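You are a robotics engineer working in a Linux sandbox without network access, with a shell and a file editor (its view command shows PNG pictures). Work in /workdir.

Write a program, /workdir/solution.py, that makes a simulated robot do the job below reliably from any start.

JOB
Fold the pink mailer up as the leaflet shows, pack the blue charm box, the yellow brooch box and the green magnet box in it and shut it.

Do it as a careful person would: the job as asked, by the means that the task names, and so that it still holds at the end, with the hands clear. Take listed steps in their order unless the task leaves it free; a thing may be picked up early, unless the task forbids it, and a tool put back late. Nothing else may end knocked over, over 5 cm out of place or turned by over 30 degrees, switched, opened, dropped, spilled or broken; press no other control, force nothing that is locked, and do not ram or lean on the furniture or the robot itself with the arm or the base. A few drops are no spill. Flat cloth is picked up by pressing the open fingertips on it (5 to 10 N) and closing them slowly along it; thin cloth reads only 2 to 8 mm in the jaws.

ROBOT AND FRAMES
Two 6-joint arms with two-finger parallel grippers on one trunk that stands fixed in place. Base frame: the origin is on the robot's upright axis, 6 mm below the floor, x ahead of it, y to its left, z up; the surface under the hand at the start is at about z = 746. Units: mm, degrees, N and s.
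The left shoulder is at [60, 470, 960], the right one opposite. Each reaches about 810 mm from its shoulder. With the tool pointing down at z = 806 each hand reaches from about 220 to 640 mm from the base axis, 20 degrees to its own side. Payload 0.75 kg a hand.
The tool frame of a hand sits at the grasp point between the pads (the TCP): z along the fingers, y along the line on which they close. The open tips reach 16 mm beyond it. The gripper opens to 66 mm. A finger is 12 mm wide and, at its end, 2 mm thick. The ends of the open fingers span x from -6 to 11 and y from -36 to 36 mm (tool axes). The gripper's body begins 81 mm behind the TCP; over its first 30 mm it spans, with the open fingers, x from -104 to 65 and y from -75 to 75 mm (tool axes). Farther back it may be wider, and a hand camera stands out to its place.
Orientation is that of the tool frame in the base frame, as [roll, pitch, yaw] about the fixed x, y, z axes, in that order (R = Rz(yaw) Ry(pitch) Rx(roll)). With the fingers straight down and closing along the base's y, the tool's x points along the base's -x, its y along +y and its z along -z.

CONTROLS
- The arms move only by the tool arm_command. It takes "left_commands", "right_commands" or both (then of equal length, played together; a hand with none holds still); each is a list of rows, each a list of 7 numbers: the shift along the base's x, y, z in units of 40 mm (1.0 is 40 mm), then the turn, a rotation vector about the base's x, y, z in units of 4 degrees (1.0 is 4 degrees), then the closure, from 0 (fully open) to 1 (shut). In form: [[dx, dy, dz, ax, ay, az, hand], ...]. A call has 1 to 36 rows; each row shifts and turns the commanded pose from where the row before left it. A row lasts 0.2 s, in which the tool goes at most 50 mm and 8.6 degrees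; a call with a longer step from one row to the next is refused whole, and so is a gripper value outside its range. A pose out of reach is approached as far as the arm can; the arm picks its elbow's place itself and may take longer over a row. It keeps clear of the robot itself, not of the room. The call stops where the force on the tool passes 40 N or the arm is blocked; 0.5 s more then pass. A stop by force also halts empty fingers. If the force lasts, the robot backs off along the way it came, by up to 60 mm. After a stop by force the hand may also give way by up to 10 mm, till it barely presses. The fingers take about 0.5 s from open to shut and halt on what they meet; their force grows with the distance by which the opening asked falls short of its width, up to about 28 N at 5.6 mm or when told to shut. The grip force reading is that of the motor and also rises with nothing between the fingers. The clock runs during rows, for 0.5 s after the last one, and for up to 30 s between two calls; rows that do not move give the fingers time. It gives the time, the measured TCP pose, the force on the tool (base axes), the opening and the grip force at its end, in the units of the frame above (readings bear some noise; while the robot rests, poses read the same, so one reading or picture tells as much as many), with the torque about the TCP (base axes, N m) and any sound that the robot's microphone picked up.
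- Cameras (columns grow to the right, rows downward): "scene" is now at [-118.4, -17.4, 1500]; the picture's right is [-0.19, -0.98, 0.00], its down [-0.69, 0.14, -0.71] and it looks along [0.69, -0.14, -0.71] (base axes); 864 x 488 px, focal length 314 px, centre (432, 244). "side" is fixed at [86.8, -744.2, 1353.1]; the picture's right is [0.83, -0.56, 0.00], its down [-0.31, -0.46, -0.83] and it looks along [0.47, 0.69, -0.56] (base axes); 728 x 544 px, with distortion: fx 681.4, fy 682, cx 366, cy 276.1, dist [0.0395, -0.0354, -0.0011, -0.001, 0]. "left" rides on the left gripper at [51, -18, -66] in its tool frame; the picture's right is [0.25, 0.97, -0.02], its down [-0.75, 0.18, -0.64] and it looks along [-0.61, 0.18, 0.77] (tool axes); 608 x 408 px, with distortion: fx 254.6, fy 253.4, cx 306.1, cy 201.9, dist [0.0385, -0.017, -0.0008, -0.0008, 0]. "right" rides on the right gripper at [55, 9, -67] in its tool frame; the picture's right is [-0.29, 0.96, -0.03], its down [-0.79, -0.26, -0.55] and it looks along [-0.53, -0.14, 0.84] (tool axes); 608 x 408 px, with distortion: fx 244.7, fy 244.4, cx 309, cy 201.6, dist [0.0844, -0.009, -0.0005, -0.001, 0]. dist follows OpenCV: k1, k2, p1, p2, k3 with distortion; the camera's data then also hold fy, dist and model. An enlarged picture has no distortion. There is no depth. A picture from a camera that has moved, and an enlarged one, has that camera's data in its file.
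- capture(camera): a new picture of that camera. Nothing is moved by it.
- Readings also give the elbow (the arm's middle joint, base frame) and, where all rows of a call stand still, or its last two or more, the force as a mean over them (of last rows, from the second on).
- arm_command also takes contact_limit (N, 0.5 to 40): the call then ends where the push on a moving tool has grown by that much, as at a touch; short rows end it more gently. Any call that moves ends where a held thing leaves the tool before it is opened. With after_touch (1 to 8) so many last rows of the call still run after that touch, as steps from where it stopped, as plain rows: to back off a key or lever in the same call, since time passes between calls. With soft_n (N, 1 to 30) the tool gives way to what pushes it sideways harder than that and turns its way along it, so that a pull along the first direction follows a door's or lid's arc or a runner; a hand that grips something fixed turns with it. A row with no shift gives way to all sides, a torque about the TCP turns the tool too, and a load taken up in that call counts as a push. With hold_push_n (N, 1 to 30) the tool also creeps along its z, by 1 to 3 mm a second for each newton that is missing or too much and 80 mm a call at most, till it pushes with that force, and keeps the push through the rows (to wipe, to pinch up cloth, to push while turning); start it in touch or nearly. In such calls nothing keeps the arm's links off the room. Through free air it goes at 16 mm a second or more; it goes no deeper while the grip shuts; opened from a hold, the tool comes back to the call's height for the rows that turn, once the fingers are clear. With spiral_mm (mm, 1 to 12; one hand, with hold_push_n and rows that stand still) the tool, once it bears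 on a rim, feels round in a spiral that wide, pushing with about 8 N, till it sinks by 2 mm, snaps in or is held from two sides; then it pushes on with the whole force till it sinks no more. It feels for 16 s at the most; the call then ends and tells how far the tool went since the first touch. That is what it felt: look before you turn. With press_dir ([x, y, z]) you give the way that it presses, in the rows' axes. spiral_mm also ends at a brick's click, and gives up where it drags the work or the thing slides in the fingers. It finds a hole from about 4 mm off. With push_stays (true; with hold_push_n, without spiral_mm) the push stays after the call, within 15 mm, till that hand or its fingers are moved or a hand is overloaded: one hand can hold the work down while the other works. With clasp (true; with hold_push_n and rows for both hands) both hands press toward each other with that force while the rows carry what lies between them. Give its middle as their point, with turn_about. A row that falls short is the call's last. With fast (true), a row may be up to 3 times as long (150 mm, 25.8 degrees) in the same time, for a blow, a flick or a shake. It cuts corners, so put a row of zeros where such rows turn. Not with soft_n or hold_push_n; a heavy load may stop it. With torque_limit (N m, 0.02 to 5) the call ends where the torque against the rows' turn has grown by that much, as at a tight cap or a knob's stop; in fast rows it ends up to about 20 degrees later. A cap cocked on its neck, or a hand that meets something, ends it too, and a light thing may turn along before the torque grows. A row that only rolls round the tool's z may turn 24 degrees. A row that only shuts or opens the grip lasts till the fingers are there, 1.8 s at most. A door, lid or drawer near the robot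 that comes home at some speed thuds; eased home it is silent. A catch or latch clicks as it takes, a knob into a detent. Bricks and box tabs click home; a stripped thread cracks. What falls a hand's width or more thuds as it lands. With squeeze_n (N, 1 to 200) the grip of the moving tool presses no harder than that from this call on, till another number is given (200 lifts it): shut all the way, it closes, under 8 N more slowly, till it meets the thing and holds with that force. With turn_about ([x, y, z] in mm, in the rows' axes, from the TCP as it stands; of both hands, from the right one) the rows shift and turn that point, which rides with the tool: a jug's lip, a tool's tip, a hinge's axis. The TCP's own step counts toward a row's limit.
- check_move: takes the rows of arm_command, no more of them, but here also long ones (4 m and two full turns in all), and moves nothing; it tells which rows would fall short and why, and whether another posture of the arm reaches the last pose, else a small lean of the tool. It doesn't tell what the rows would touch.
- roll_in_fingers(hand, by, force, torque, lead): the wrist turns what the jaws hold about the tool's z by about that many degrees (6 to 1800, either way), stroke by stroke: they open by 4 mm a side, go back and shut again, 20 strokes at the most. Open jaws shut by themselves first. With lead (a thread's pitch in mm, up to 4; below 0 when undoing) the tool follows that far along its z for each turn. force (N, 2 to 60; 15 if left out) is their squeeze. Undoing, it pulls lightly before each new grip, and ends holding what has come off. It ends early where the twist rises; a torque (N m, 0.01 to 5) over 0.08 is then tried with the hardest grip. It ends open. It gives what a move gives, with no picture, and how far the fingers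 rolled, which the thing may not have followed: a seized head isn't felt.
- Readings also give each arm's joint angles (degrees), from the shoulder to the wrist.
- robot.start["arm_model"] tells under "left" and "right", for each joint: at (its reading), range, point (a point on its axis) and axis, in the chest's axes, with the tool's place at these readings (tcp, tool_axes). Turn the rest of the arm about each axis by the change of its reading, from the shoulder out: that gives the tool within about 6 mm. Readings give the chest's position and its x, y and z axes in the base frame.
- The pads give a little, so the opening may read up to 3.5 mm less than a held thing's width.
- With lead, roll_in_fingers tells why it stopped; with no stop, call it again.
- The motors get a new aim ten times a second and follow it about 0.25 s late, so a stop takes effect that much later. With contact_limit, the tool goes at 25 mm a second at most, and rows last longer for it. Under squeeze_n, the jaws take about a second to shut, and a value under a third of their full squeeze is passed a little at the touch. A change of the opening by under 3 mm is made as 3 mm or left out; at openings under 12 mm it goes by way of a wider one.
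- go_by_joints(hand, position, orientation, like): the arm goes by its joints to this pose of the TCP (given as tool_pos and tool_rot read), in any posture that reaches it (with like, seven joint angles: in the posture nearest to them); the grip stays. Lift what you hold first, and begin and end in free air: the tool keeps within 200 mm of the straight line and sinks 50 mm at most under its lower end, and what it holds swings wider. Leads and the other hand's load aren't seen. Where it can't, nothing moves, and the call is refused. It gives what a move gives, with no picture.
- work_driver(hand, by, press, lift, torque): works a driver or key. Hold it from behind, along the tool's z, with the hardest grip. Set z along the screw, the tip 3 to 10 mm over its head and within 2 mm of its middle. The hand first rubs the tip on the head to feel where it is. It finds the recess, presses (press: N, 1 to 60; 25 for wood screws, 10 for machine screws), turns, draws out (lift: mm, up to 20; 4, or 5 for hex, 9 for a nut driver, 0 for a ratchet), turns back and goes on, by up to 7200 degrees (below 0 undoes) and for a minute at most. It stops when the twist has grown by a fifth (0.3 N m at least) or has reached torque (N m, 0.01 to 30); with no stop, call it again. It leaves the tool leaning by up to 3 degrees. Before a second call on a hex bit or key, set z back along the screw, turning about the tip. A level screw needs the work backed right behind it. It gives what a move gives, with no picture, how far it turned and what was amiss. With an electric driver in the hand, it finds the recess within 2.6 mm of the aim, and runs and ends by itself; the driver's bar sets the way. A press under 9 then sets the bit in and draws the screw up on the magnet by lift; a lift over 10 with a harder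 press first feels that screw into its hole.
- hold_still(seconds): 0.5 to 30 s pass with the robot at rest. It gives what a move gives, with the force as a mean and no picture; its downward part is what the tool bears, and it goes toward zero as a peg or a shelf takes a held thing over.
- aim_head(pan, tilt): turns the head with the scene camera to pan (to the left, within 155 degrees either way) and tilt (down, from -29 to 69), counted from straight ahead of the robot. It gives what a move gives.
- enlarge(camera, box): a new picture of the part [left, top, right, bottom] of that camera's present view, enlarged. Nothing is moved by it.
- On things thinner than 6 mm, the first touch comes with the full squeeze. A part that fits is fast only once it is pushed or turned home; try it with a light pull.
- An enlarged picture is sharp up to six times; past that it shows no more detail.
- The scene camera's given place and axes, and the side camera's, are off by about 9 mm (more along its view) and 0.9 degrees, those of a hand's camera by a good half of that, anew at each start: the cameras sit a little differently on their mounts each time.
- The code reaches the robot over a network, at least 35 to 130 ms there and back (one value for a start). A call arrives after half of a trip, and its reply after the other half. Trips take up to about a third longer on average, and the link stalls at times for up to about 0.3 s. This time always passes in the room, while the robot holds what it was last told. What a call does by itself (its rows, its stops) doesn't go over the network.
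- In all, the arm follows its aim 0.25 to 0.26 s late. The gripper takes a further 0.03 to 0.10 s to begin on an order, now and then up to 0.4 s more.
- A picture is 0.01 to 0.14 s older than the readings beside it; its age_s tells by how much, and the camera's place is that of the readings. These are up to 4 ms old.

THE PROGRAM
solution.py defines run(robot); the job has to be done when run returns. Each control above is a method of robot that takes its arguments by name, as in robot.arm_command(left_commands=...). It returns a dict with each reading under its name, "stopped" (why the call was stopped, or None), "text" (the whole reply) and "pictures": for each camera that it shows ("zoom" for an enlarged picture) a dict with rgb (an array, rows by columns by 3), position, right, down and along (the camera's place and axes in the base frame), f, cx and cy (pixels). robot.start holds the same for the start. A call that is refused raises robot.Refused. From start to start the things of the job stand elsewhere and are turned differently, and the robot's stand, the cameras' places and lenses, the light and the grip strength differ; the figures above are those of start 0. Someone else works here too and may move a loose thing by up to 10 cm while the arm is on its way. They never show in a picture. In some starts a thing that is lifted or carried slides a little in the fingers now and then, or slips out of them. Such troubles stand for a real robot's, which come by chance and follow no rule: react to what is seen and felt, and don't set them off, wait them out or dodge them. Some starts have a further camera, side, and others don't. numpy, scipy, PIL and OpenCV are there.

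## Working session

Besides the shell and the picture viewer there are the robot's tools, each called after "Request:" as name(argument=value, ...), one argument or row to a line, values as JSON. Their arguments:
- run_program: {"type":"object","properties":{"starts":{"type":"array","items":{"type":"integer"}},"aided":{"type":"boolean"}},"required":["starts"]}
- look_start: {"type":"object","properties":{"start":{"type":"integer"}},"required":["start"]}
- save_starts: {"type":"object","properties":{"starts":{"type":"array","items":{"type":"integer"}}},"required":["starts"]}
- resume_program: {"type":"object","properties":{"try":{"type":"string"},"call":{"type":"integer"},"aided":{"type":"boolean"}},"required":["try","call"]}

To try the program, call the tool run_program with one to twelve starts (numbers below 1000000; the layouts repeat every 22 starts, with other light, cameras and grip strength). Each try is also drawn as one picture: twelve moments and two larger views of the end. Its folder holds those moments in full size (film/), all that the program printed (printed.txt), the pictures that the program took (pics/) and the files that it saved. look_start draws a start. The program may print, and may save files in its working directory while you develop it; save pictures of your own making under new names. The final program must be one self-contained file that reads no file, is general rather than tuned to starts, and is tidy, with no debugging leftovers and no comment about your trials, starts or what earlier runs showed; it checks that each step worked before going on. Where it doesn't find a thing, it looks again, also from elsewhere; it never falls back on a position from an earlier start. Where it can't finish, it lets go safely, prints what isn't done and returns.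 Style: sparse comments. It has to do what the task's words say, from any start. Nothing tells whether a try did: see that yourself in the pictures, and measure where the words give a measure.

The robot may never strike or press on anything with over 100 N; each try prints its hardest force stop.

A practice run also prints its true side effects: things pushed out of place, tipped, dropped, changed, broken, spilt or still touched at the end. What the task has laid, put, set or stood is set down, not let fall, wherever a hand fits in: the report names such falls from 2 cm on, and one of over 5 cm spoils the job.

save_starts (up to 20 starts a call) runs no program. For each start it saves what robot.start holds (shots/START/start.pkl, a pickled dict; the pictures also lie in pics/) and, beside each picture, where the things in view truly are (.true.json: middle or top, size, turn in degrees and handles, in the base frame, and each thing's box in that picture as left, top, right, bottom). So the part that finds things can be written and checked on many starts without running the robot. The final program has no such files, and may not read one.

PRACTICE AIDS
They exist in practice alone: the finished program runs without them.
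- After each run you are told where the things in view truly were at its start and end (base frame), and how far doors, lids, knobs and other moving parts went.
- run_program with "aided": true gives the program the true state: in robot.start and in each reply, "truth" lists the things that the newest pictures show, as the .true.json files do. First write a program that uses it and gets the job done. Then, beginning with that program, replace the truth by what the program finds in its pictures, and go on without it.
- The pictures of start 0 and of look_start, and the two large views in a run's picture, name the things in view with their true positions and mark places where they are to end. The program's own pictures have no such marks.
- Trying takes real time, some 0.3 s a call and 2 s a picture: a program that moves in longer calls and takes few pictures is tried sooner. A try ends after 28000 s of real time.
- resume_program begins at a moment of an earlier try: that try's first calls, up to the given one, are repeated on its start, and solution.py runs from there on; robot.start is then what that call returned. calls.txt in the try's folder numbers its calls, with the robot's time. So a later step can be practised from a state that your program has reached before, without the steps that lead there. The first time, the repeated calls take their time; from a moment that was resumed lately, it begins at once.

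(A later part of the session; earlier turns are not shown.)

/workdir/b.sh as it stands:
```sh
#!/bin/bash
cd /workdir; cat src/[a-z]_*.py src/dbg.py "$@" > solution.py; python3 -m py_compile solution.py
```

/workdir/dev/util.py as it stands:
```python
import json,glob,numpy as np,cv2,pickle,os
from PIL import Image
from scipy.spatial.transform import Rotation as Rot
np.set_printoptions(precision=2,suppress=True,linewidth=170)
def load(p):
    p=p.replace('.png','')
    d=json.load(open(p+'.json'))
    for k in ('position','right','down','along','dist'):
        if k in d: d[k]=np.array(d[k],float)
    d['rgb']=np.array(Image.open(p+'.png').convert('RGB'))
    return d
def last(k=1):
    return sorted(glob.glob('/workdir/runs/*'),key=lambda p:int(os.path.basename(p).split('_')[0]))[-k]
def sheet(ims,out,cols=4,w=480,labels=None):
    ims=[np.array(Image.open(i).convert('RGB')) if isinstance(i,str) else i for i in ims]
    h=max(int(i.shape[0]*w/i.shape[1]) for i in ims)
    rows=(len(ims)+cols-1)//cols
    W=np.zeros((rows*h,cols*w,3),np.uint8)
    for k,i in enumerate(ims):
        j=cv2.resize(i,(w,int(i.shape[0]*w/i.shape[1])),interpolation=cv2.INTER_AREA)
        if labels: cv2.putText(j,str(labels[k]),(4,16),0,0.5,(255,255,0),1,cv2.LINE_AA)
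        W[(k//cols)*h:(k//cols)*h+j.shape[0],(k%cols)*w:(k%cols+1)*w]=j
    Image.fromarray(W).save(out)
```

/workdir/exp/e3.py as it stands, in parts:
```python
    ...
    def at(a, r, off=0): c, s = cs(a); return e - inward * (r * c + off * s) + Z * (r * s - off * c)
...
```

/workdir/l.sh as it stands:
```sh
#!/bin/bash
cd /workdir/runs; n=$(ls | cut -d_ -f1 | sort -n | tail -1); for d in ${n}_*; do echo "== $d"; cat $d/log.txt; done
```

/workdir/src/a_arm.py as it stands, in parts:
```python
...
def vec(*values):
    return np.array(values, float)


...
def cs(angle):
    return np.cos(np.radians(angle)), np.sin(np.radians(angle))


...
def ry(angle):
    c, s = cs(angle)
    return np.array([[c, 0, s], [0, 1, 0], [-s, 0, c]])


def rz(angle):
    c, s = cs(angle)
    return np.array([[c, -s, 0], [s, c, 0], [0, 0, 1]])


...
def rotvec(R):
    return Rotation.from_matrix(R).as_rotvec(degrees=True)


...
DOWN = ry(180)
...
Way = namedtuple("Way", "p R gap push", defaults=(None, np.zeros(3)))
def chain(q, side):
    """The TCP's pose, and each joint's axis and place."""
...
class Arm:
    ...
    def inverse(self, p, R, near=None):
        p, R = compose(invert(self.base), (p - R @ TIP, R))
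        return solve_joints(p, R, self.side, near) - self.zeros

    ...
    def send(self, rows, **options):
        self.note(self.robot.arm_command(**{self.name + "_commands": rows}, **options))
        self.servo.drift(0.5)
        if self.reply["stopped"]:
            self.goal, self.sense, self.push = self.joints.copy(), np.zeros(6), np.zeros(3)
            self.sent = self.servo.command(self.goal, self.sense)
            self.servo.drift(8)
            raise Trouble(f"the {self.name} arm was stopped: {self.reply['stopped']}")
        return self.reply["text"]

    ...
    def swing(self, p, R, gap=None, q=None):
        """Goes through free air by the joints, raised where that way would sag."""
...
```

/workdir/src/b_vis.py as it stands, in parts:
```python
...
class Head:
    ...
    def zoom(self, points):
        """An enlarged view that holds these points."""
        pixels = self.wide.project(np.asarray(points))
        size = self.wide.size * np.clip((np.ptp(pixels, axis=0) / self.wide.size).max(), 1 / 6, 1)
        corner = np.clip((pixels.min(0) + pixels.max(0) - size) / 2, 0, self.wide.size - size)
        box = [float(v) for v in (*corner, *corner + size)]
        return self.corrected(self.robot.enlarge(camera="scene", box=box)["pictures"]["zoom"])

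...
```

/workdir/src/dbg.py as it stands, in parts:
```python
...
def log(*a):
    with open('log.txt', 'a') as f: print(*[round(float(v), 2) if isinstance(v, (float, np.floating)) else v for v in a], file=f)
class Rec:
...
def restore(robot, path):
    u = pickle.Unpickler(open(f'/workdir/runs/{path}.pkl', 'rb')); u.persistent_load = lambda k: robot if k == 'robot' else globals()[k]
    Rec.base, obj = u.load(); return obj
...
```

```bash
cd /workdir && cat src/b_vis.py src/dbg.py exp/h.py exp/e1.py exp/e3.py
```

```text
# ---------------------------------------------------------------- cameras

BOARD = 3.0
HALF_OUTLINE = [
    [(-119.5, 12), (-119.5, 90.5)], [(-117.4, 92), (-115.5, 118), (-101.6, 142.6), (-64, 142.6)],
    [(-58, 144), (-58, 157.8)], [(-53.9, 163), (-50.9, 224.3), (-41, 224.3)], [(-18, 224.3), (18, 224.3)],
    [(41, 224.3), (50.9, 224.3), (53.9, 163)], [(58, 157.8), (58, 144)],
    [(64, 142.6), (101.6, 142.6), (115.5, 118), (117.2, 95)],
    [(128, 101.8), (140.6, 116.4), (155.2, 127.8), (168.8, 136.2), (203.8, 136.2), (222.2, 84)],
    [(232, 77.5), (268, 77.5)], [(286, 60), (286, 0)]]
HALF_SLOTS = [[(41, 89.1), (18, 89.1)], [(18, 84.7), (41, 84.7)],
              [(-18, 89.1), (-41, 89.1)], [(-41, 84.7), (-18, 84.7)]]


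class View:
    """A picture with its camera's pose (frame) and lens."""

    def __init__(self, picture):
        self.rgb = np.asarray(picture["rgb"]).astype(np.float32)
        axes = np.column_stack([picture["right"], picture["down"], picture["along"]])
        self.told = (vec(*picture["position"]), Rotation.from_matrix(axes).as_matrix())
        self.frame = (self.told[0] - TABLE, self.told[1])
        self.focal = vec(picture["f"], picture.get("fy", picture["f"]))
        self.centre = vec(picture["cx"], picture["cy"]) - 0.5
        self.dist = vec(*picture.get("dist", np.zeros(5)))
        self.size = vec(*self.rgb.shape[1::-1])

    def project(self, points, frame=None):
        p, R = frame or self.frame
        local = (points - p) @ R
        xy = local[..., :2] / np.maximum(local[..., 2:], 1.0)
        if self.dist.any():
            k1, k2, p1, p2, _ = self.dist
            r2 = np.minimum((xy * xy).sum(-1, keepdims=True), 3)
            xy = xy * (1 + k1 * r2 + k2 * r2 * r2 + 2 * np.clip(xy @ [p2, p1], -0.1, 0.1)[..., None]) + r2 * [p2, p1]
        return xy * self.focal + self.centre

    def inside(self, pixels, border=4):
        return ((pixels > border) & (pixels < self.size - 1 - border)).all(-1)

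    def plan(self, corner, shape, step, height):
        """The picture laid onto a level plane: rows run along x and columns along y."""
        i, j = np.indices(shape)
        pixels = self.project(np.dstack([corner[0] + i * step, corner[1] + j * step, 0 * i + height]))
        return sample(self.rgb, pixels) * self.inside(pixels, 0)[..., None]


def sample(image, pixels):
    pixels = np.clip(pixels, -1e4, 1e4).astype(np.float32)
    return cv2.remap(image, pixels[..., 0], pixels[..., 1], cv2.INTER_LINEAR, borderMode=cv2.BORDER_REPLICATE)


def blur(image, sigma):
    return cv2.GaussianBlur(image, (0, 0), sigma)


def pinkness(rgb):
    return np.log(rgb + 12) @ np.float32([1, -2, 1])


def robot_mask(rgb, size, grow):
    """Where the black robot shows."""
    level = blur(rgb, 1).max(axis=2)
    dark = np.uint8(level < 0.42 * np.percentile(level, 75))
    dark = cv2.morphologyEx(dark, cv2.MORPH_OPEN, np.ones((size, size)))
    return cv2.dilate(dark, np.ones((grow, grow)))


def nudged(frame, x):
    return frame[0] + x[:3], turn(x[3:6]) @ frame[1]


def find_steps(image, pixels, normals, span, dark_bias=False):
    """The strongest fall of the image along each normal: its place and its size."""
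    s = np.arange(-span, span + 0.1, 0.5)
    profile = sample(image, pixels[:, None] + normals[:, None] * s[:, None])
    fall = np.zeros_like(profile)
    fall[:, 2:-2] = profile[:, :-4] - profile[:, 4:]
    merit = fall * (1 - 0.4 * np.abs(s) / span)
    if dark_bias:
        merit /= (np.roll(profile, -4, axis=1) + 10) ** 1.5
    best = merit.argmax(axis=1)
    size = fall[np.arange(len(best)), best]
    weight = np.clip(fall - 0.4 * size[:, None], 0, None) * (np.abs(s - s[best, None]) < 2.6)
    return pixels + normals * (weight @ s / (weight.sum(axis=1) + 1e-9))[:, None], size


def edge_samples(lines):
    points, normals = [], []
    for line in lines:
        for a, b in zip(np.array(line), np.array(line[1:])):
            d, length = unit(b - a), np.linalg.norm(b - a)
            for t in np.linspace(2.5, length - 2.5, int(length / 3.5)):
                for s in (1, -1):
                    points.append([*(a + d * t) * [1, s], BOARD])
                    normals.append([-d[1], d[0] * s, 0])
    return np.array(points), np.array(normals)


def match_outline(view, frame, spans):
    """Refines the camera's pose in the frame of the flat blank. Also gives that pose's weight matrix."""
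    chroma = blur(view.rgb, 0.5) @ np.float32([1, -2, 1])
    hidden = robot_mask(view.rgb, 9, 11)
    for span in spans:
        points, outward = edge_samples(HALF_OUTLINE + (HALF_SLOTS if span < 6 else []))
        pixels = view.project(points, frame)
        along = unit(view.project(points + np.cross(outward, Z), frame) - pixels)
        normals = along[:, ::-1] * [-1, 1]
        normals *= np.sign(((view.project(points + outward, frame) - pixels) * normals).sum(1))[:, None]
        found, size = find_steps(chroma, pixels, normals, span)
        use = view.inside(pixels) & (size > 7) & (sample(hidden, found[None])[0] == 0)
        if use.sum() < 60:
            raise Trouble("too little of the blank is in view")

        def misses(x):
            off = view.project(points[use], nudged(frame, x)) - found[use]
            return np.r_[(off * normals[use]).sum(1), x[:3] * (0.3 if span > 8 else 0.01)]

        fit = least_squares(misses, np.zeros(6), loss="cauchy", f_scale=max(0.5, span / 8), max_nfev=25)
        frame = nudged(frame, fit.x)
    if np.mean(np.abs(fit.fun) < 0.7) < 0.75:
        raise Trouble("the blank's outline does not match")
    return frame, np.linalg.cholesky(fit.jac.T @ fit.jac + 1e-6 * np.eye(6)).T


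def spot_blank(view):
    """Rough frame of the flat blank, by matching its shape to the pink on the table."""
    step, corner, reach = 6, vec(-200, -1000), 54
    rgb = view.plan(corner, (220, 300), step, BOARD)
    known = 1 - robot_mask(rgb + 1, 3, 3).astype(np.float32)
    known *= rgb.max(axis=2) > 0
    pink = pinkness(rgb) * known
    half = np.concatenate(HALF_OUTLINE)
    outline = np.r_[half, half[::-1] * [1, -1]]
    best = (-1, None, None)
    for yaw in range(-180, 180, 4):
        body = np.zeros((2 * reach + 1,) * 2, np.float32)
        cv2.fillPoly(body, [np.int32(np.round(outline @ rz(yaw)[:2, :2].T / step + reach))[:, ::-1].copy()], 1)
        inner, outer = body - cv2.erode(body, np.ones((9, 9))), cv2.dilate(body, np.ones((9, 9))) - body
        seen = [cv2.filter2D(known, -1, k, borderType=cv2.BORDER_CONSTANT) for k in (inner, outer)]
        means = [cv2.filter2D(pink, -1, k, borderType=cv2.BORDER_CONSTANT) / (n + 1) for k, n in zip((inner, outer), seen)]
        score = (means[0] - means[1]) * seen[0] / inner.sum()
        if score.max() > best[0]:
            best = (score.max(), np.unravel_index(score.argmax(), score.shape), yaw)
    if best[0] < 0.06:
        raise Trouble("the flat mailer is not in view")
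    return vec(*corner + step * np.array(best[1]), 0), rz(best[2])


def finger_corners(gap, side, length=42):
    """Corners of the end of one finger, from the point between the fingers' ends."""
    return np.array([[x, side * (gap / 2 + y), -back] for back in (0, length) for x, y in (
        (-5.2 - 0.367 * back, 0.5 + 0.103 * back), (5.2 + 0.2 * back, 0.5 + 0.103 * back),
        (5.2 + 0.2 * back, 2 + 0.438 * back), (-5.2 - 0.367 * back, 2 + 0.438 * back))])


def match_fingers(view, grey, told, gap):
    """The hand camera's pose on the gripper, from the outline of the open fingers."""
    x = np.zeros(6)
    for span in (36, 24, 12, 6, 4, 3):
        points, found, normals = [], [], []
        for side in (1, -1):
            corners = finger_corners(gap, side)
            pixels = view.project(corners, nudged(told, x))
            hull = cv2.convexHull(np.float32(pixels), returnPoints=False)[:, 0]
            for a, b in zip(hull, np.roll(hull, 1)):
                length = np.linalg.norm(pixels[a] - pixels[b])
                if min(a, b) > 3 or length < 6:
                    continue
                t = np.linspace(2.5 / length, 1 - 2.5 / length, max(8, int(length / 5)))[:, None]
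                edge = corners[a] + (corners[b] - corners[a]) * t
                normal = unit(pixels[b] - pixels[a])[::-1] * [1, -1]
                normal = np.tile(normal * np.sign(normal @ (pixels.mean(0) - pixels[a])), (len(t), 1))
                at, size = find_steps(grey, view.project(edge, nudged(told, x)), normal, span, True)
                for store, values in ((points, edge), (found, at), (normals, normal)):
                    store.extend(values[size > 8])

        def misses(x):
            off = view.project(np.array(points), nudged(told, x)) - found
            return np.r_[(off * normals).sum(1), x * vec(1, 1, 1, 12, 12, 12) * span / 24]

        fit = least_squares(misses, x, loss="soft_l1", f_scale=span / 6)
        x = fit.x
    if np.median(np.abs(fit.fun)) > 0.6:
        raise Trouble("the fingers are not where the hand camera should see them")
    return nudged(told, x)


class Head:
    """The scene camera, with its mounting error taken out."""

    def __init__(self, robot):
        self.robot = robot
        self.error = (np.zeros(3), np.eye(3))
        self.wide = View(robot.start["pictures"]["scene"])

    def corrected(self, picture):
        view = View(picture)
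        view.frame = compose(view.frame, self.error)
        return view

    def face(self, point):
        d = point - self.wide.frame[0]
        self.robot.aim_head(pan=float(bearing(d[1], d[0])), tilt=float(min(68, bearing(-d[2], np.hypot(*d[:2])))))
        return self.look()

    def look(self):
        self.wide = self.corrected(self.robot.capture(camera="scene")["pictures"]["scene"])
        return self.wide

    def zoom(self, points):
        """An enlarged view that holds these points."""
        pixels = self.wide.project(np.asarray(points))
        size = self.wide.size * np.clip((np.ptp(pixels, axis=0) / self.wide.size).max(), 1 / 6, 1)
        corner = np.clip((pixels.min(0) + pixels.max(0) - size) / 2, 0, self.wide.size - size)
        box = [float(v) for v in (*corner, *corner + size)]
        return self.corrected(self.robot.enlarge(camera="scene", box=box)["pictures"]["zoom"])

    def find_blank(self, calibrate=False):
        """The frame of the flat blank: x towards its lid, y to its left."""
        blank = spot_blank(self.look())
        view = self.zoom(apply(blank, [(-150, 160, 0), (-150, -160, 0), (320, 100, 0), (320, -100, 0),
                                       (-80, 255, 0), (80, 255, 0), (-80, -255, 0), (80, -255, 0)]))
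        camera, _ = match_outline(view, compose(invert(blank), view.frame), (30, 20, 12, 8, 5, 4))
        p, R = compose(view.frame, invert(camera))
        blank = (p * [1, 1, 0], rz(bearing(R[1, 0], R[0, 0])))
        if calibrate:
            change = compose(invert(view.frame), compose(blank, camera))
            self.error = compose(self.error, change)
            self.wide.frame = compose(self.wide.frame, change)
        return blank


def survey_poses(arm, blank):
    """Poses in reach, in varied postures, from which the hand camera sees the blank."""
    rng = np.random.default_rng(0)
    options = []
    for _ in range(4000):
        R = turn(vec(*rng.uniform(-45, 45, 2), 0)) @ rz(rng.uniform(-180, 180)) @ DOWN
        sight = R @ unit(vec(-0.25, 0, 1))
        distance = rng.uniform(130, 380)
        p = apply(blank, vec(30, -20 * arm.side, 0)) - sight * distance
        q = arm.inverse(p, R)
        if (sight[2] < -0.5 and R[2, 2] < -0.6 and p[2] > 110 and 270 < p[0] < 520 and joint_margin(q) > 6
                and q[4] > 25 and abs(q[5]) < 130):
            options.append((distance, q))
    options = [q for _, q in sorted(options, key=lambda o: o[0])[:max(40, len(options) // 3)]]
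    chosen = options[:1]
    while 0 < len(chosen) < 9:
        chosen.append(max(options, key=lambda q: np.linalg.norm((q - chosen) * [1, 1, 1, 1, 1, 0.4], axis=1).min()))
    route = [arm.goal]
    while chosen:
        route.append(chosen.pop(int(np.abs(chosen - route[-1]).max(axis=1).argmin())))
    return route[1:]


def survey(arm, blank):
    shots = []
    for q in survey_poses(arm, blank):
        arm.swing(*arm.forward(q), OPEN, q)
        view = View(arm.robot.capture(camera=arm.name)["pictures"][arm.name])
        shots.append((view, arm.joints, compose(invert(compose(arm.reading, (TIP, np.eye(3)))), view.told)))
    return shots


def calibrate_arm(arm, blank, shots):
    """Finds the joints' zero errors and the arm's place from hand-camera views of the blank."""
    if len(shots) < 5:
        raise Trouble(f"the {arm.name} hand cannot look at the blank")
    told = (np.mean([s[2][0] for s in shots], axis=0),
            Rotation.from_matrix([s[2][1] for s in shots]).mean().as_matrix())
    grey = blur(np.mean([s[0].rgb.mean(axis=2) for s in shots], axis=0), 0.5)
    arm.mount = mount = match_fingers(shots[0][0], grey, told, arm.width)
    spread = vec(20, 20, 20, 1, 1, 3, 2, 2, 2, 8, 5, 5, 0.15, 0.15, 0.15, 0.3, 0.3, 0.3)

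    def camera(q):
        return compose(invert(blank), compose(arm.forward(q), arm.mount))

    def misses(x):
        arm.base, arm.zeros = (x[:3] - turn(x[3:6]) @ TABLE, turn(x[3:6])), x[6:12]
        arm.mount = compose((x[12:15], turn(x[15:])), mount)
        out = [x / spread * 0.5]
        for q, (p, R), weight in seen:
            at = camera(q)
            out.append(weight @ np.r_[at[0] - p, rotvec(at[1] @ R.T)])
        return np.concatenate(out)

    x, matched = np.zeros(18), {}
    for _ in range(3):
        for i, (view, q, _) in enumerate(shots):
            try:
                if i not in matched:
                    frame, weight = match_outline(view, camera(q), (45, 30, 18, 10, 5, 4))
                    cov = np.linalg.inv(weight.T @ weight) / 4 + np.diag([0.3] * 3 + [0.01] * 3)
                    matched[i] = (q, frame, np.linalg.cholesky(np.linalg.inv(cov)).T)
            except Trouble:
                continue
        seen = list(matched.values())
        x = least_squares(misses, x, loss="soft_l1").x
        errors = np.linalg.norm(misses(x)[18:].reshape(-1, 6), axis=1)
        matched = {i: matched[i] for i, error in zip(matched, errors) if error < 4}
        if len(matched) == len(shots):
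            break
    log("cal", arm.name, len(matched), errors, x)
    if len(matched) < 5:
        raise Trouble(f"the {arm.name} hand's views of the blank do not agree")


import pickle, os, time
from PIL import Image
np.set_printoptions(precision=1, suppress=True, linewidth=200)
_T0 = time.time()
def log(*a):
    with open('log.txt', 'a') as f: print(*[round(float(v), 2) if isinstance(v, (float, np.floating)) else v for v in a], file=f)
class Rec:
    def __init__(s, robot): s._r = robot; s.start = robot.start; s.Refused = robot.Refused; s.n = 0; s.T = {}; s.t = 0; s.note(robot.start)
    def note(s, r):
        s.t = r.get('time', s.t)
        for t in r.get('truth') or []: s.T[t['name'].replace('pink mailer ', '')] = dict(t, n=s.n)
    def __getattr__(s, k):
        def f(**kw):
            s.n += 1; r = getattr(s._r, k)(**kw); s.note(r)
            if k == 'arm_command':
                x = [l for l in r['text'].split('\n') if not l.startswith(('time', 'left_', 'left joints allow', 'right_', 'right joints allow', 'chest', 'head'))]
                if x: log('   !', s.n, x)
            return r
        return f
SH = {'front wall': 'F', 'back wall': 'B', 'lid': 'lid', 'tuck flap': 'tuck'}
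for _s in ('left', 'right'):
    for _a, _b in (('front ear', 'fe'), ('back ear', 'be'), ('outer wall', 'o'), ('wall top', 't'), ('inner wall', 'i'), ('lid wing', 'w')): SH[_s + ' ' + _a] = _s[0].upper() + _b
def truth(robot):
    T = robot.T
    if 'pink mailer' not in T: return ''
    m = T['pink mailer']
    return f"M{[int(v) for v in m['centre']]} y{m['yaw']+90:.0f} t{m['tilt']} " + ' '.join(f"{b}={T[a]['now']:.0f}{'' if T[a]['n']==robot.n else '?'}" for a, b in SH.items() if a in T and abs(T[a]['now']) > .5)
class _P(pickle.Pickler):
    def persistent_id(s, o):
        if isinstance(o, Rec): return 'robot'
        if isinstance(o, type) and o.__module__ == Rec.__module__: return o.__name__
def save(robot, name, obj):
    n = robot.n + getattr(Rec, 'base', 0)
    with open(f'{name}.pkl', 'wb') as f: _P(f).dump((n, obj))
    log('CHECKPOINT', name, os.path.basename(os.getcwd()), 'call', n, 't', robot.t, 'real', round(time.time() - _T0))
def restore(robot, path):
    u = pickle.Unpickler(open(f'/workdir/runs/{path}.pkl', 'rb')); u.persistent_load = lambda k: robot if k == 'robot' else globals()[k]
    Rec.base, obj = u.load(); return obj
def snap(robot, side, p, r, tag):
    px = side.project(np.array(p)); k = r * side.focal[0] / np.linalg.norm(p - side.frame[0]); k = np.clip(k, 60, 360); s = vec(k, k * .747) * 2; c = np.clip(px - s / 2, 0, side.size - s)
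    im = robot.enlarge(camera='side', box=[float(v) for v in (*c, *c + s)])['pictures']['zoom']['rgb']
    Image.fromarray(im).save(f's{robot.n:03d}_{tag}.jpg')


Arm.push = np.zeros(3)
def shot(robot, head, p, tag, r=60):
    v = head.zoom([p + r * X, p - r * X, p + r * Y, p - r * Y]); c = v.project(p).astype(int); k = int(r * v.focal[0] / np.linalg.norm(p - v.frame[0]))
    Image.fromarray(np.uint8(v.rgb)).crop((c[0] - k * 1.25, c[1] - k, c[0] + k * 1.25, c[1] + k)).save(f's{robot.n:03d}_{tag}.jpg')


def hand(z, y):
    z = unit(np.asarray(z, float)); y = unit(y - z * (z @ y)); return np.column_stack([np.cross(y, z), y, z])
def best(arm, p, R):
    return max((R, R @ rz(180)), key=lambda Q: -abs(arm.inverse(p, Q)[5]))
def run(robot):
    robot = Rec(robot)
    L, R = Arm(robot, 'left'), Arm(robot, 'right'); head = Head(robot)
    old = Servo.learn
    def learn(s, q, sense, reached):
        p, Q = chain(q, s.side)[:2]; log('  err', p - reached[0], rotvec(Q @ reached[1].T)); old(s, q, sense, reached)
    Servo.learn = learn
    L.park(); R.park()
    head.face(vec(400, -150, 0))
    blank = head.find_blank(True); log(blank[0], rotvec(blank[1]), truth(robot), head.error[0], rotvec(head.error[1]))
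    for a in (L, R):
        calibrate_arm(a, blank, survey(a, blank)); a.park(); log((a.servo.state*10))
    save(robot, 'cal', (L, R, head, blank, View(robot.start['pictures']['side'])))
def run(robot):
    robot = Rec(robot)
    L, R, head, M, side = restore(robot, '009_start0/cal')
    h = apply(M, (0, 135, 3)); d = unit((h - L.shoulder) * [1, 1, 0]); Q = best(L, h, hand(d * .6 - Z, np.cross(Z, d)))
    L.swing(h + 100 * Z, Q, 66); L.move([Way(h + 8 * Z, Q)], 60, True); L.move([Way(h, Q), Way(h, Q, None, -10 * Z)], 20); log(L.pose[0] - h, L.goal, L.reply['left_force'])
    inward = M[1] @ X; e = apply(M, (-56.5, 30, 1.5)); c, s = cs(25)
    z = inward * s - Z * c; up = inward * c + Z * s; Q = best(R, e, hand(z, up))
    def at(a, r, off=0): c, s = cs(a); return e - inward * (r * c + off * s) + Z * (r * s - off * c)
    def rep(tag, pic=False):
        if pic: snap(robot, side, e + 20 * Z, 130, tag)
        f = R.pose[0] - e; log(tag, vec(f @ inward, f[2]), R.reply['right_force'], truth(robot))
    R.swing(at(0, 72) + 100 * Z, Q, 0); R.move([Way(at(0, 72) + 8 * Z, Q)], 50, True)
    R.move([Way(at(0, 72, 1.5), Q, None, -2 * Z), Way(at(0, 64, 1.5), Q, None, -2 * Z), Way(at(0, 64, 1.5), Q, None, -2 * Z + 4 * inward)], 15); rep('in', 1)
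    for a0, a1 in ((0, 15), (15, 30), (30, 45)):
        R.move([Way(at(a, 64, 1), Q, None, 4 * unit(e - at(a, 64))) for a in range(a0, a1 + 1, 5)], 15); rep(f'a{a1}', a1 == 45)
    R.move([Way(at(35, 95), Q)], 30); rep('out', 1)
    for t in (1, 4): R.note(robot.hold_still(seconds=t)); rep('wait')
    for top in (70, 90, 110, 130, 150):
        R.move([Way(at(5, 85), Q), Way(at(2, 75), Q), Way(at(2, 50), Q)], 40)
        P = [Way(at(a, 48 if a < 90 else 55, 3), Q) for a in range(10, top + 1, 10)]
        R.move(P, 40); rep(f'a{top}', top in (90, 130, 150))
        R.move(P[::-1][:-1] + [Way(at(15, 80), Q)], 60); rep('out')
        for t in (5,): R.note(robot.hold_still(seconds=t)); rep('wait')
    for t in (20, 30): R.note(robot.hold_still(seconds=t)); rep('wait')
```

View /workdir/start0/pics/000_scene.png

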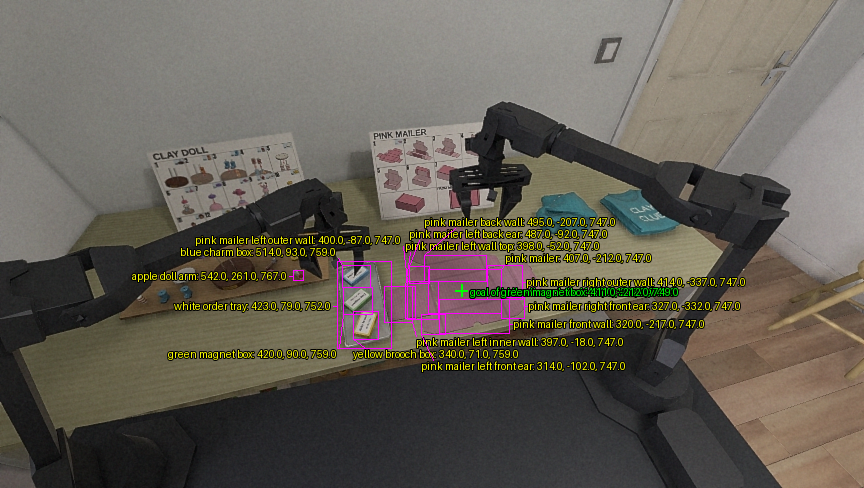

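View /workdir/start0/pics/000_side.png

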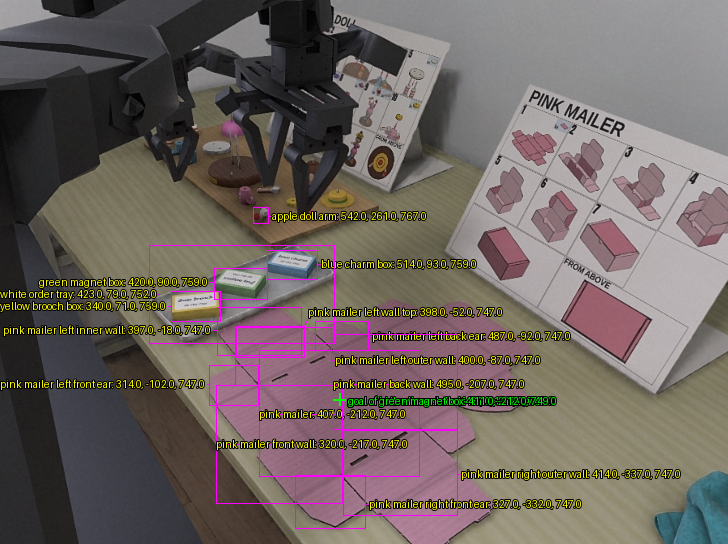

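```bash
cd /workdir && ls runs pics dev exp && ./l.sh | cut -c1-400 | head -60
```

```text
dev:
a1.py
a2.py
a3.py
a4.py
a5.py
a6.py
a7.py
a8.py
a9.py
pnp.pkl
util.py

exp:
cal.py
e1.py
e2.py
e3.py
h.py
t2.py

pics:
all0.png
all1.png
rect.png
s.png

runs:
003_start0
004_start0
005_start0
005_start8
006_start0
007_start0
008_start0
009_start0
010_start0
011_start0
012_start0
== 012_start0
[-1.9 -0.6  2.7] [56.9 52.8 68.4  4.2 27.3  0.1] [-2.0, 2.7, 25.7]
   ! 5 ["right hand out of reach, approached as far as the arm can: row 8 (row 8: the arm would meet the robot's body; short by 10.0 mm and 0.0 degrees)"]
   ! 6 ["right hand out of reach, approached as far as the arm can: row 1 (row 1: the arm would meet the robot's body; short by 16.0 mm and 0.0 degrees)"]
in [-72.8  40.3] [2.0, 2.5, 3.6] M[407, -212, 747] y3 t0 
a15 [-78.1  44.8] [0.4, 0.2, -5.9] M[407, -212, 747] y3 t0 
a30 [-73.  58.] [-1.5, -2.2, -5.9] M[407, -212, 747] y3 t0 
a45 [-64.8  68.8] [-2.4, -2.3, -6.6] M[407, -212, 747] y3 t0 
out [-101.8   79.7] [3.3, 7.8, -4.7] M[407, -212, 747] y3 t0 
wait [-101.8   79.7] [4.1, 6.8, -5.7] M[407, -212, 747] y3 t0 
wait [-101.8   79.7] [3.7, 7.1, -5.4] M[407, -212, 747] y3 t0 
   ! 16 ["right hand out of reach, approached as far as the arm can: row 6 (row 6: the arm would meet the robot's body; short by 5.0 mm and 0.0 degrees)"]
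a70 [-79.8  84.5] [-0.9, -1.4, -6.7] M[407, -212, 747] y3 t0 
out [-142.1   58.3] [3.3, 7.6, -5.6] M[407, -212, 747] y3 t0 
wait [-142.2   58.3] [1.8, 7.1, -5.7] M[407, -212, 747] y3 t0 
   ! 20 ["right hand out of reach, approached as far as the arm can: row 1 (row 1: the arm would meet the robot's body; short by 20.0 mm and 2.0 degrees)"]
a90 [-91.6 125.9] [-0.5, -0.4, -7.1] M[407, -212, 747] y3 t0 
out [-172.8   87.8] [2.5, 7.9, -3.9] M[407, -212, 747] y3 t0 
wait [-172.8   87.8] [1.9, 8.0, -4.2] M[407, -212, 747] y3 t0 
   ! 25 ["right hand out of reach, approached as far as the arm can: row 1 (row 1: the arm would meet the robot's body; short by 14.0 mm and 2.0 degrees)"]
a110 [-109.8  138.4] [-3.6, -7.8, -0.1] M[407, -212, 747] y3 t0 
out [-204.1  111. ] [0.6, 4.5, -3.8] M[407, -212, 747] y3 t0 
wait [-204.1  111. ] [1.7, 5.0, -3.5] M[407, -212, 747] y3 t0 
a130 [-92.  130.8] [-3.4, -6.0, 1.9] M[407, -212, 747] y3 t0 
out [-205.  110.] [1.7, 0.4, -5.8] M[407, -212, 747] y3 t0 
wait [-205.  110.] [1.4, 0.0, -7.0] M[407, -212, 747] y3 t0 
a150 [-77.6 116.6] [-4.0, -6.1, 1.5] M[407, -212, 747] y3 t0 
out [-205.4  110.5] [1.3, 3.9, -5.5] M[407, -212, 747] y3 t0 
wait [-205.4  110.5] [0.9, 2.9, -4.8] M[407, -212, 747] y3 t0 
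wait [-205.4  110.6] [0.5, 3.8, -5.3] M[407, -212, 747] y3 t0 
wait [-205.4  110.6] [0.7, 2.8, -5.7] M[407, -212, 747] y3 t0 
```

```bash
cd /workdir && cat > exp/e4.py <<'EOF'
def chk(robot, arm, path):
    rows = []; last = arm.reading if False else arm.sent
    for p, Q in path:
        q = arm.inverse(p, Q); cur = chain(q, arm.side)[:2]
        sh, sw = cur[0] - last[0], rotvec(cur[1] @ last[1].T); last = cur
        rows.append([*sh / 40, *sw / 4, 1 - arm.gap / 66])
    r = robot.check_move(**{arm.name + '_commands': rows})
    return r
def run(robot):
    robot = Rec(robot)
    L, R, head, M, side = restore(robot, '009_start0/cal')
    log(R.base[0], L.base[0], M[0])
    R.swing(vec(380, -200, 150), DOWN, 0)
    first = True
    for roll in (0, 90, 180):
      for tilt in (0, 15, 25, 45):
        for z in (3, 60):
            Q = ry(-tilt) @ DOWN @ rz(roll * 0.94)
            r = chk(robot, R, [(vec(400, -200, 150), Q), (vec(400, -200, z), Q)] + [(vec(x, -200, z), Q) for x in range(390, 100, -10)])
            if first: log(r.keys()); first = False
            log(roll, tilt, z, r['text'][:200].replace('\n', ' | '))
EOF
./b.sh exp/h.py exp/e4.py; ls runs/003_start0/pics runs/004_start0/pics | head -30
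```

```text
runs/003_start0/pics:
000_left.json
000_left.png
000_right.json
000_right.png
000_scene.json
000_scene.png
000_side.json
000_side.png
003_scene.json
003_scene.png
004_zoom.json
004_zoom.png
005_zoom.json
005_zoom.png
006_zoom.json
006_zoom.png
007_zoom.json
007_zoom.png
008_zoom.json
008_zoom.png
009_zoom.json
009_zoom.png
010_zoom.json
010_zoom.png
011_zoom.json
011_zoom.png
012_zoom.json
012_zoom.png
```

Request:
resume_program(
  try="009_start0",
  call=46,
  aided=true,
)

```text
start 0: the program ran to its end; ended at 113 s after 25 calls; force stops 0; side effects: none; picture: runs/013_start0/film.png
truly, at the start (base frame, mm): pink mailer middle [407.0, -212.0, 747.0], turned -87.0 degrees; blue charm box middle [514.0, 93.0, 759.0], turned -51.0 degrees; pink mailer inside top [411.0, -212.0, 749.0], turned -87.0 degrees; yellow brooch box middle [340.0, 71.0, 759.0], turned -22.0 degrees; green magnet box middle [420.0, 90.0, 759.0], turned 131.0 degrees; white order tray middle [423.0, 79.0, 752.0], turned -85.0 degrees; pink mailer left inner wall middle [397.0, -18.0, 747.0], turned to 0.0 degrees (shut 90.0, open 0.0); pink mailer left wall top middle [398.0, -52.0, 747.0], turned to 0.0 degrees (shut 90.0, open 0.0); pink mailer left outer wall middle [400.0, -87.0, 747.0], turned to -0.0 degrees (shut 90.0, open 0.0); pink mailer left front ear middle [314.0, -102.0, 747.0], turned to -0.0 degrees (shut 90.0, open 0.0); pink mailer front wall middle [320.0, -217.0, 747.0], turned to 0.0 degrees (shut 90.0, open 0.0); pink mailer left back ear middle [487.0, -92.0, 747.0], turned to 0.0 degrees (shut 90.0, open 0.0); apple doll arm middle [542.0, 261.0, 767.0], turned -87.0 degrees; pink mailer right front ear middle [327.0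, -332.0, 747.0], turned to -0.0 degrees (shut 90.0, open 0.0); pink mailer right outer wall middle [414.0, -337.0, 747.0], turned to -0.0 degrees (shut 90.0, open 0.0); pink mailer back wall middle [495.0, -207.0, 747.0], turned to -0.0 degrees (shut 90.0, open 0.0)
truly, at the end (base frame, mm): pink mailer middle [407.0, -212.0, 747.0], turned -87.0 degrees; blue charm box middle [514.0, 93.0, 759.0], turned -51.0 degrees; pink mailer inside top [411.0, -212.0, 749.0], turned -87.0 degrees; yellow brooch box middle [340.0, 71.0, 759.0], turned -22.0 degrees; green magnet box middle [420.0, 90.0, 759.0], turned 131.0 degrees; pink mailer front wall middle [320.0, -217.0, 747.0], turned to 0.0 degrees (shut 90.0, open 0.0); pink mailer back wall middle [495.0, -207.0, 747.0], turned to -0.0 degrees (shut 90.0, open 0.0); pink mailer left outer wall middle [400.0, -87.0, 747.0], turned to -0.0 degrees (shut 90.0, open 0.0); pink mailer left front ear middle [314.0, -102.0, 747.0], turned to -0.0 degrees (shut 90.0, open 0.0); pink mailer right outer wall middle [414.0, -337.0, 747.0], turned to -0.0 degrees (shut 90.0, open 0.0); pink mailer right front ear middle [327.0, -332.0, 747.0], turned to -0.0 degrees (shut 90.0, open 0.0); pink mailer left wall top middle [398.0, -52.0, 747.0], turned to 0.0 degrees (shut 90.0, open 0.0); pink mailer left back ear middle [487.0, -92.0, 747.0], turned to 0.0 degrees (shut 90.0, open 0.0); pink mailer right back ear middle [500.0, -322.0, 747.0], turned to 0.0 degrees (shut 90.0, open 0.0); pink mailer right wall top middle [416.0, -372.0, 747.0], turned to 0.0 degrees (shut 90.0, open 0.0); pink mailer left inner wall middle [397.0, -18.0, 747.0], turned to 0.0 degrees (shut 90.0, open 0.0)
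truly, parts that move: pink mailer left inner wall turns from 90 (shut) to 0 (open) degrees: 0 at the start, 0 to 0 on the way, 0 at the end; pink mailer left wall top turns from 90 (shut) to 0 (open) degrees: 0 at the start, 0 to 0 on the way, 0 at the end; pink mailer left outer wall turns from 90 (shut) to 0 (open) degrees: -0 at the start, -0 to -0 on the way, -0 at the end; pink mailer left front ear turns from 90 (shut) to 0 (open) degrees: -0 at the start, -0 to -0 on the way, -0 at the end; pink mailer front wall turns from 90 (shut) to 0 (open) degrees: 0 at the start, 0 to 0 on the way, 0 at the end; pink mailer left back ear turns from 90 (shut) to 0 (open) degrees: 0 at the start, 0 to 0 on the way, 0 at the end; pink mailer right front ear turns from 90 (shut) to 0 (open) degrees: -0 at the start, -0 to -0 on the way, -0 at the end; pink mailer right outer wall turns from 90 (shut) to 0 (open) degrees: -0 at the start, -0 to -0 on the way, -0 at the end
```

```bash
cd /workdir && ./l.sh | cut -c1-260
```

```text
== 013_start0
[  11.6    0.1 -743.9] [  -3.1    1.2 -750.2] [ 405.3 -214.5    0. ]
dict_keys(['stopped', 'text', 'right hand would fall short', 'truth', 'pictures'])
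0 0 3 right hand would fall short: row 19, 20, 21, 22, 23, 24, 25, 26, 27, 28, 29, 30, 31 (row 19: the arm would meet the robot's body; short by 5.0 mm and 0.0 degrees; no clear posture reaches the last pos
0 0 60 right hand would fall short: row 24, 25, 26, 27, 28, 29, 30, 31 (row 24: the arm would meet the robot's body; short by 10.0 mm and 0.0 degrees; no clear posture reaches the last pose from here)
0 15 3 right hand would fall short: row 16, 17, 18, 19, 20, 21, 22, 23, 24, 25, 26, 27, 28, 29, 30, 31 (row 16: the arm would meet the robot's body; short by 9.0 mm and 0.0 degrees; no clear posture reaches 
0 15 60 right hand would fall short: row 23, 24, 25, 26, 27, 28, 29, 30, 31 (row 23: the arm would meet the robot's body; short by 11.0 mm and 0.0 degrees; no clear posture reaches the last pose from here)
0 25 3 right hand would fall short: row 15, 16, 17, 18, 19, 20, 21, 22, 23, 24, 25, 26, 27, 28, 29, 30, 31 (row 15: the arm would meet the robot's body; short by 13.0 mm and 0.0 degrees; no clear posture rea
0 25 60 right hand would fall short: row 22, 23, 24, 25, 26, 27, 28, 29, 30, 31 (row 22: the arm would meet the robot's body; short by 10.0 mm and 0.0 degrees; no clear posture reaches the last pose from here
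0 45 3 right hand would fall short: row 11, 12, 13, 14, 15, 16, 17, 18, 19, 20, 21, 22, 23, 24, 25, 26, 27, 28, 29, 30, 31 (row 11: the arm would meet the robot's body; short by 12.0 mm and 0.0 degrees; no c
0 45 60 right hand would fall short: row 13, 14, 15, 16, 17, 18, 19, 20, 21, 22, 23, 24, 25, 26, 27, 28, 29, 30, 31 (row 13: the arm would meet the robot's body; short by 10.0 mm and 0.0 degrees; no clear pos
90 0 3 right hand would fall short: row 17, 18, 19, 20, 21, 22, 23, 24, 25, 26, 27, 28, 29, 30, 31 (row 17: the arm would meet the robot's body; short by 6.0 mm and 0.0 degrees; no clear posture reaches the 
90 0 60 right hand would fall short: row 23, 24, 25, 26, 27, 28, 29, 30, 31 (row 23: the arm would meet the robot's body; short by 4.0 mm and 0.0 degrees; no clear posture reaches the last pose from here)
90 15 3 right hand would fall short: row 15, 16, 17, 18, 19, 20, 21, 22, 23, 24, 25, 26, 27, 28, 29, 30, 31 (row 15: the arm would meet the robot's body; short by 12.0 mm and 0.0 degrees; no clear posture rea
90 15 60 right hand would fall short: row 22, 23, 24, 25, 26, 27, 28, 29, 30, 31 (row 22: the arm would meet the robot's body; short by 5.0 mm and 1.0 degrees; no clear posture reaches the last pose from here)
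90 25 3 right hand would fall short: row 4, 5, 6, 7, 8, 9, 10, 11, 12, 13, 14, 15, 16, 17, 18, 19, 20, 21, 22, 23, 24, 25, 26, 27, 28, 29, 30, 31 (row 4: joint 6 at its end (1 is at the shoulder); short by 11
90 25 60 right hand would fall short: row 11, 12, 13, 14, 15, 16, 17, 18, 19, 20, 21, 22, 23, 24, 25, 26, 27, 28, 29, 30, 31 (row 11: joint 6 at its end (1 is at the shoulder); short by 12.0 mm and 1.0 degrees
90 45 3 right hand would fall short: row 1, 2, 3, 4, 5, 6, 7, 8, 9, 10, 11, 12, 13, 14, 15, 16, 17, 18, 19, 20, 21, 22, 23, 24, 25, 26, 27, 28, 29, 30, 31 (row 1: joint 6 at its end (1 is at the shoulder); sh
90 45 60 right hand would fall short: row 1, 2, 3, 4, 5, 6, 7, 8, 9, 10, 11, 12, 13, 14, 15, 16, 17, 18, 19, 20, 21, 22, 23, 24, 25, 26, 27, 28, 29, 30, 31 (row 1: joint 6 at its end (1 is at the shoulder); sh
180 0 3 right hand would fall short: row 1, 2, 3, 4, 5, 6, 7, 8, 9, 10, 11, 12, 13, 14, 15, 16, 17, 18, 19, 20, 21, 22, 23, 24, 25, 26, 27, 28, 29, 30, 31 (row 1: joint 6 at its end (1 is at the shoulder); sh
180 0 60 right hand would fall short: row 1, 2, 3, 4, 5, 6, 7, 8, 9, 10, 11, 12, 13, 14, 15, 16, 17, 18, 19, 20, 21, 22, 23, 24, 25, 26, 27, 28, 29, 30, 31 (row 1: joint 6 at its end (1 is at the shoulder); sh
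180 15 3 right hand would fall short: row 1, 2, 3, 4, 5, 6, 7, 8, 9, 10, 11, 12, 13, 14, 15, 16, 17, 18, 19, 20, 21, 22, 23, 24, 25, 26, 27, 28, 29, 30, 31 (row 1: joint 6 at its end (1 is at the shoulder); sh
180 15 60 right hand would fall short: row 1, 2, 3, 4, 5, 6, 7, 8, 9, 10, 11, 12, 13, 14, 15, 16, 17, 18, 19, 20, 21, 22, 23, 24, 25, 26, 27, 28, 29, 30, 31 (row 1: joint 6 at its end (1 is at the shoulder); sh
180 25 3 right hand would fall short: row 1, 2, 3, 4, 5, 6, 7, 8, 9, 10, 11, 12, 13, 14, 15, 16, 17, 18, 19, 20, 21, 22, 23, 24, 25, 26, 27, 28, 29, 30, 31 (row 1: joint 6 at its end (1 is at the shoulder); sh
180 25 60 right hand would fall short: row 1, 2, 3, 4, 5, 6, 7, 8, 9, 10, 11, 12, 13, 14, 15, 16, 17, 18, 19, 20, 21, 22, 23, 24, 25, 26, 27, 28, 29, 30, 31 (row 1: joint 6 at its end (1 is at the shoulder); sh
180 45 3 right hand would fall short: row 1, 2, 3, 4, 5, 6, 7, 8, 9, 10, 11, 12, 13, 14, 15, 16, 17, 18, 19, 20, 21, 22, 23, 24, 25, 26, 27, 28, 29, 30, 31 (row 1: joint 6 at its end (1 is at the shoulder); sh
180 45 60 right hand would fall short: row 1, 2, 3, 4, 5, 6, 7, 8, 9, 10, 11, 12, 13, 14, 15, 16, 17, 18, 19, 20, 21, 22, 23, 24, 25, 26, 27, 28, 29, 30, 31 (row 1: joint 6 at its end (1 is at the shoulder); sh
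```

```bash
cd /workdir && python3 - <<'EOF'
s=open('src/a_arm.py').read()
s=s.replace('''        if self.reply["stopped"]:
''','''        if self.reply["stopped"] or "out of reach" in self.reply["text"]:
''').replace('''was stopped: {self.reply['stopped']}")''','''was stopped: {self.reply['stopped'] or 'out of reach'}")''')
open('src/a_arm.py','w').write(s)
s=open('exp/e3.py').read()
s=s.replace("c, s = cs(25)","c, s = cs(10)").replace("(-56.5, 30, 1.5)","(-56.5, -40, 1.5)").replace("at(35, 95)","at(35, 85)").replace("Way(at(5, 85), Q), ","")
open('exp/e3.py','w').write(s)
EOF
./b.sh exp/h.py exp/e3.py; cd dev; python3 -c "
from util import *
f=sorted(glob.glob('/workdir/runs/003_start0/pics/*zoom.png'))
sheet([np.array(Image.open(i).convert('RGB')) for i in f],'/workdir/pics/s.png',4,300,[os.path.basename(i) for i in f])"
```

```text
(no output)
```

Request:
resume_program(
  try="009_start0",
  call=46,
  aided=true,
)

```text
start 0: the program crashed; ended at 128 s after 6 calls; force stops 1, the hardest at 40 N; side effects: mailer left side is still touched; picture: runs/014_start0/film.png
truly, at the start (base frame, mm): pink mailer middle [407.0, -212.0, 747.0], turned -87.0 degrees; blue charm box middle [514.0, 93.0, 759.0], turned -51.0 degrees; pink mailer inside top [411.0, -212.0, 749.0], turned -87.0 degrees; yellow brooch box middle [340.0, 71.0, 759.0], turned -22.0 degrees; green magnet box middle [420.0, 90.0, 759.0], turned 131.0 degrees; white order tray middle [423.0, 79.0, 752.0], turned -85.0 degrees; pink mailer left inner wall middle [397.0, -18.0, 747.0], turned to 0.0 degrees (shut 90.0, open 0.0); pink mailer left wall top middle [398.0, -52.0, 747.0], turned to 0.0 degrees (shut 90.0, open 0.0); pink mailer left outer wall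 middle [400.0, -87.0, 747.0], turned to -0.0 degrees (shut 90.0, open 0.0); pink mailer left front ear middle [314.0, -102.0, 747.0], turned to -0.0 degrees (shut 90.0, open 0.0); pink mailer front wall middle [320.0, -217.0, 747.0], turned to 0.0 degrees (shut 90.0, open 0.0); pink mailer left back ear middle [487.0, -92.0, 747.0], turned to 0.0 degrees (shut 90.0, open 0.0); apple doll arm middle [542.0, 261.0, 767.0], turned -87.0 degrees; pink mailer right front ear middle [327.0, -332.0, 747.0], turned to -0.0 degrees (shut 90.0, open 0.0); pink mailer right outer wall middle [414.0, -337.0, 747.0], turned to -0.0 degrees (shut 90.0, open 0.0); pink mailer back wall middle [495.0, -207.0, 747.0], turned to -0.0 degrees (shut 90.0, open 0.0)
truly, at the end (base frame, mm): pink mailer middle [408.0, -212.0, 747.0], turned -87.0 degrees; blue charm box middle [514.0, 93.0, 759.0], turned -51.0 degrees; pink mailer inside top [412.0, -212.0, 749.0], turned -87.0 degrees; yellow brooch box middle [340.0, 71.0, 759.0], turned -22.0 degrees; green magnet box middle [420.0, 90.0, 759.0], turned 131.0 degrees; pink mailer left outer wall middle [401.0, -87.0, 747.0], turned to -0.0 degrees (shut 90.0, open 0.0); pink mailer left wall top middle [399.0, -52.0, 747.0], turned to 0.3 degrees (shut 90.0, open 0.0); pink mailer left inner wall middle [397.0, -18.0, 747.0], turned to -0.0 degrees (shut 90.0, open 0.0); pink mailer front wall middle [320.0, -217.0, 747.0], turned to 0.0 degrees (shut 90.0, open 0.0); pink mailer left front ear middle [315.0, -102.0, 747.0], turned to 0.0 degrees (shut 90.0, open 0.0); pink mailer right front ear middle [328.0, -332.0, 747.0], turned to 0.0 degrees (shut 90.0, open 0.0); pink mailer left back ear middle [488.0, -92.0, 747.0],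 turned to 0.0 degrees (shut 90.0, open 0.0); white order tray middle [423.0, 79.0, 752.0], turned -85.0 degrees; pink mailer right outer wall middle [415.0, -337.0, 747.0], turned to 0.0 degrees (shut 90.0, open 0.0); pink mailer back wall middle [496.0, -207.0, 747.0], turned to -0.0 degrees (shut 90.0, open 0.0); pink mailer right wall top middle [417.0, -372.0, 747.0], turned to -0.0 degrees (shut 90.0, open 0.0)
truly, parts that move: pink mailer left inner wall turns from 90 (shut) to 0 (open) degrees: 0 at the start, 0 to 0 on the way, -0 at the end; pink mailer left wall top turns from 90 (shut) to 0 (open) degrees: 0 at the start, 0 to 0.3 on the way, 0.3 at the end; pink mailer left outer wall turns from 90 (shut) to 0 (open) degrees: -0 at the start, -0 to -0 on the way, -0 at the end; pink mailer left front ear turns from 90 (shut) to 0 (open) degrees: -0 at the start, -0 to -0 on the way, 0 at the end; pink mailer front wall turns from 90 (shut) to 0 (open) degrees: 0 at the start, 0 to 0 on the way, 0 at the end; pink mailer left back ear turns from 90 (shut) to 0 (open) degrees: 0 at the start, 0 to 0 on the way, 0 at the end; pink mailer right front ear turns from 90 (shut) to 0 (open) degrees: -0 at the start, -0 to -0 on the way, 0 at the end; pink mailer right outer wall turns from 90 (shut) to 0 (open) degrees: -0 at the start, -0 to -0 on the way, 0 at the end
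Traceback (most recent call last):
  File "solution.py", line 668, in run
    R.move([Way(at(0, 72, 1.5), Q, None, -2 * Z), Way(at(0, 64, 1.5), Q, None, -2 * Z), Way(at(0, 64, 1.5), Q, None, -2 * Z + 4 * inward)], 15); rep('in', 1)
    ~~~~~~^^^^^^^^^^^^^^^^^^^^^^^^^^^^^^^^^^^^^^^^^^^^^^^^^^^^^^^^^^^^^^^^^^^^^^^^^^^^^^^^^^^^^^^^^^^^^^^^^^^^^^^^^^^^^^^^^^^^^^^^^^^^^^^^^^^^^
  File "solution.py", line 222, in move
    return self.play(steps, speed, free)
           ~~~~~~~~~^^^^^^^^^^^^^^^^^^^^
  File "solution.py", line 242, in play
    heard += self.send(part.tolist())
             ~~~~~~~~~^^^^^^^^^^^^^^^
  File "solution.py", line 260, in send
    raise Trouble(f"the {self.name} arm was stopped: {self.reply['stopped'] or 'out of reach'}")
<run_path>.Trouble: the right arm was stopped: stopped in row 9 (right hand): the force on the tool passed its limit at 40 N (the readings are from after the stop); the commanded pose is now the measured one
```

```bash
cd /workdir && ./l.sh | cut -c1-260
```

```text
== 014_start0
[-2.  -1.2  2.6] [56.9 52.8 68.4  4.2 27.3  0.1] [-2.0, 3.4, 24.8]
   ! 6 ['stops so far: 1, the hardest at 40 N', 'stopped in row 9 (right hand): the force on the tool passed its limit at 40 N (the readings are from after the stop); the commanded pose is now the measured one']
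```

View /workdir/runs/003_start0/pics/004_zoom.png

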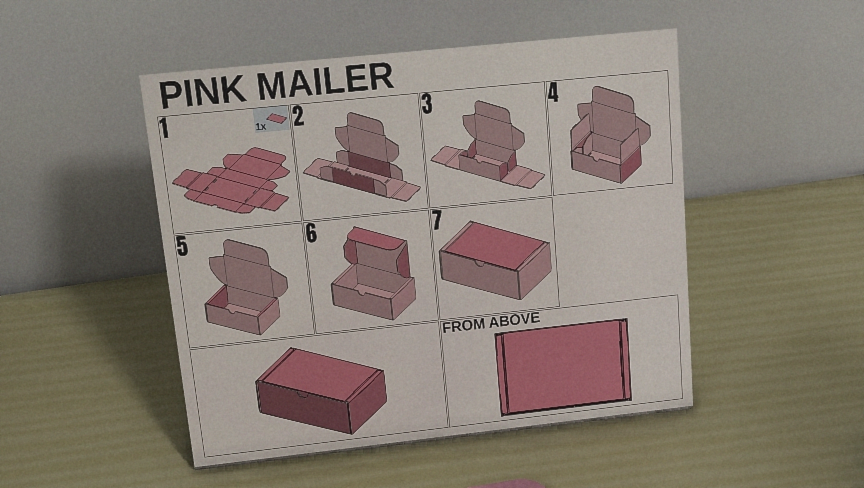

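```bash
cd /workdir && ls runs/014_start0 runs/014_start0/film; tail -3 runs/014_start0/calls.txt | cut -c1-1500
```

```text
runs/014_start0:
calls.txt
film
film.png
log.txt
printed.txt
solution.py

runs/014_start0/film:
00_104s.png
01_104s.png
02_113s.png
03_113s.png
04_113s.png
05_113s.png
06_122s.png
07_122s.png
08_122s.png
09_122s.png
10_128s.png
11_128s.png
50 122.3 s arm_command
51 125.5 s arm_command
52 127.7 s arm_command
```

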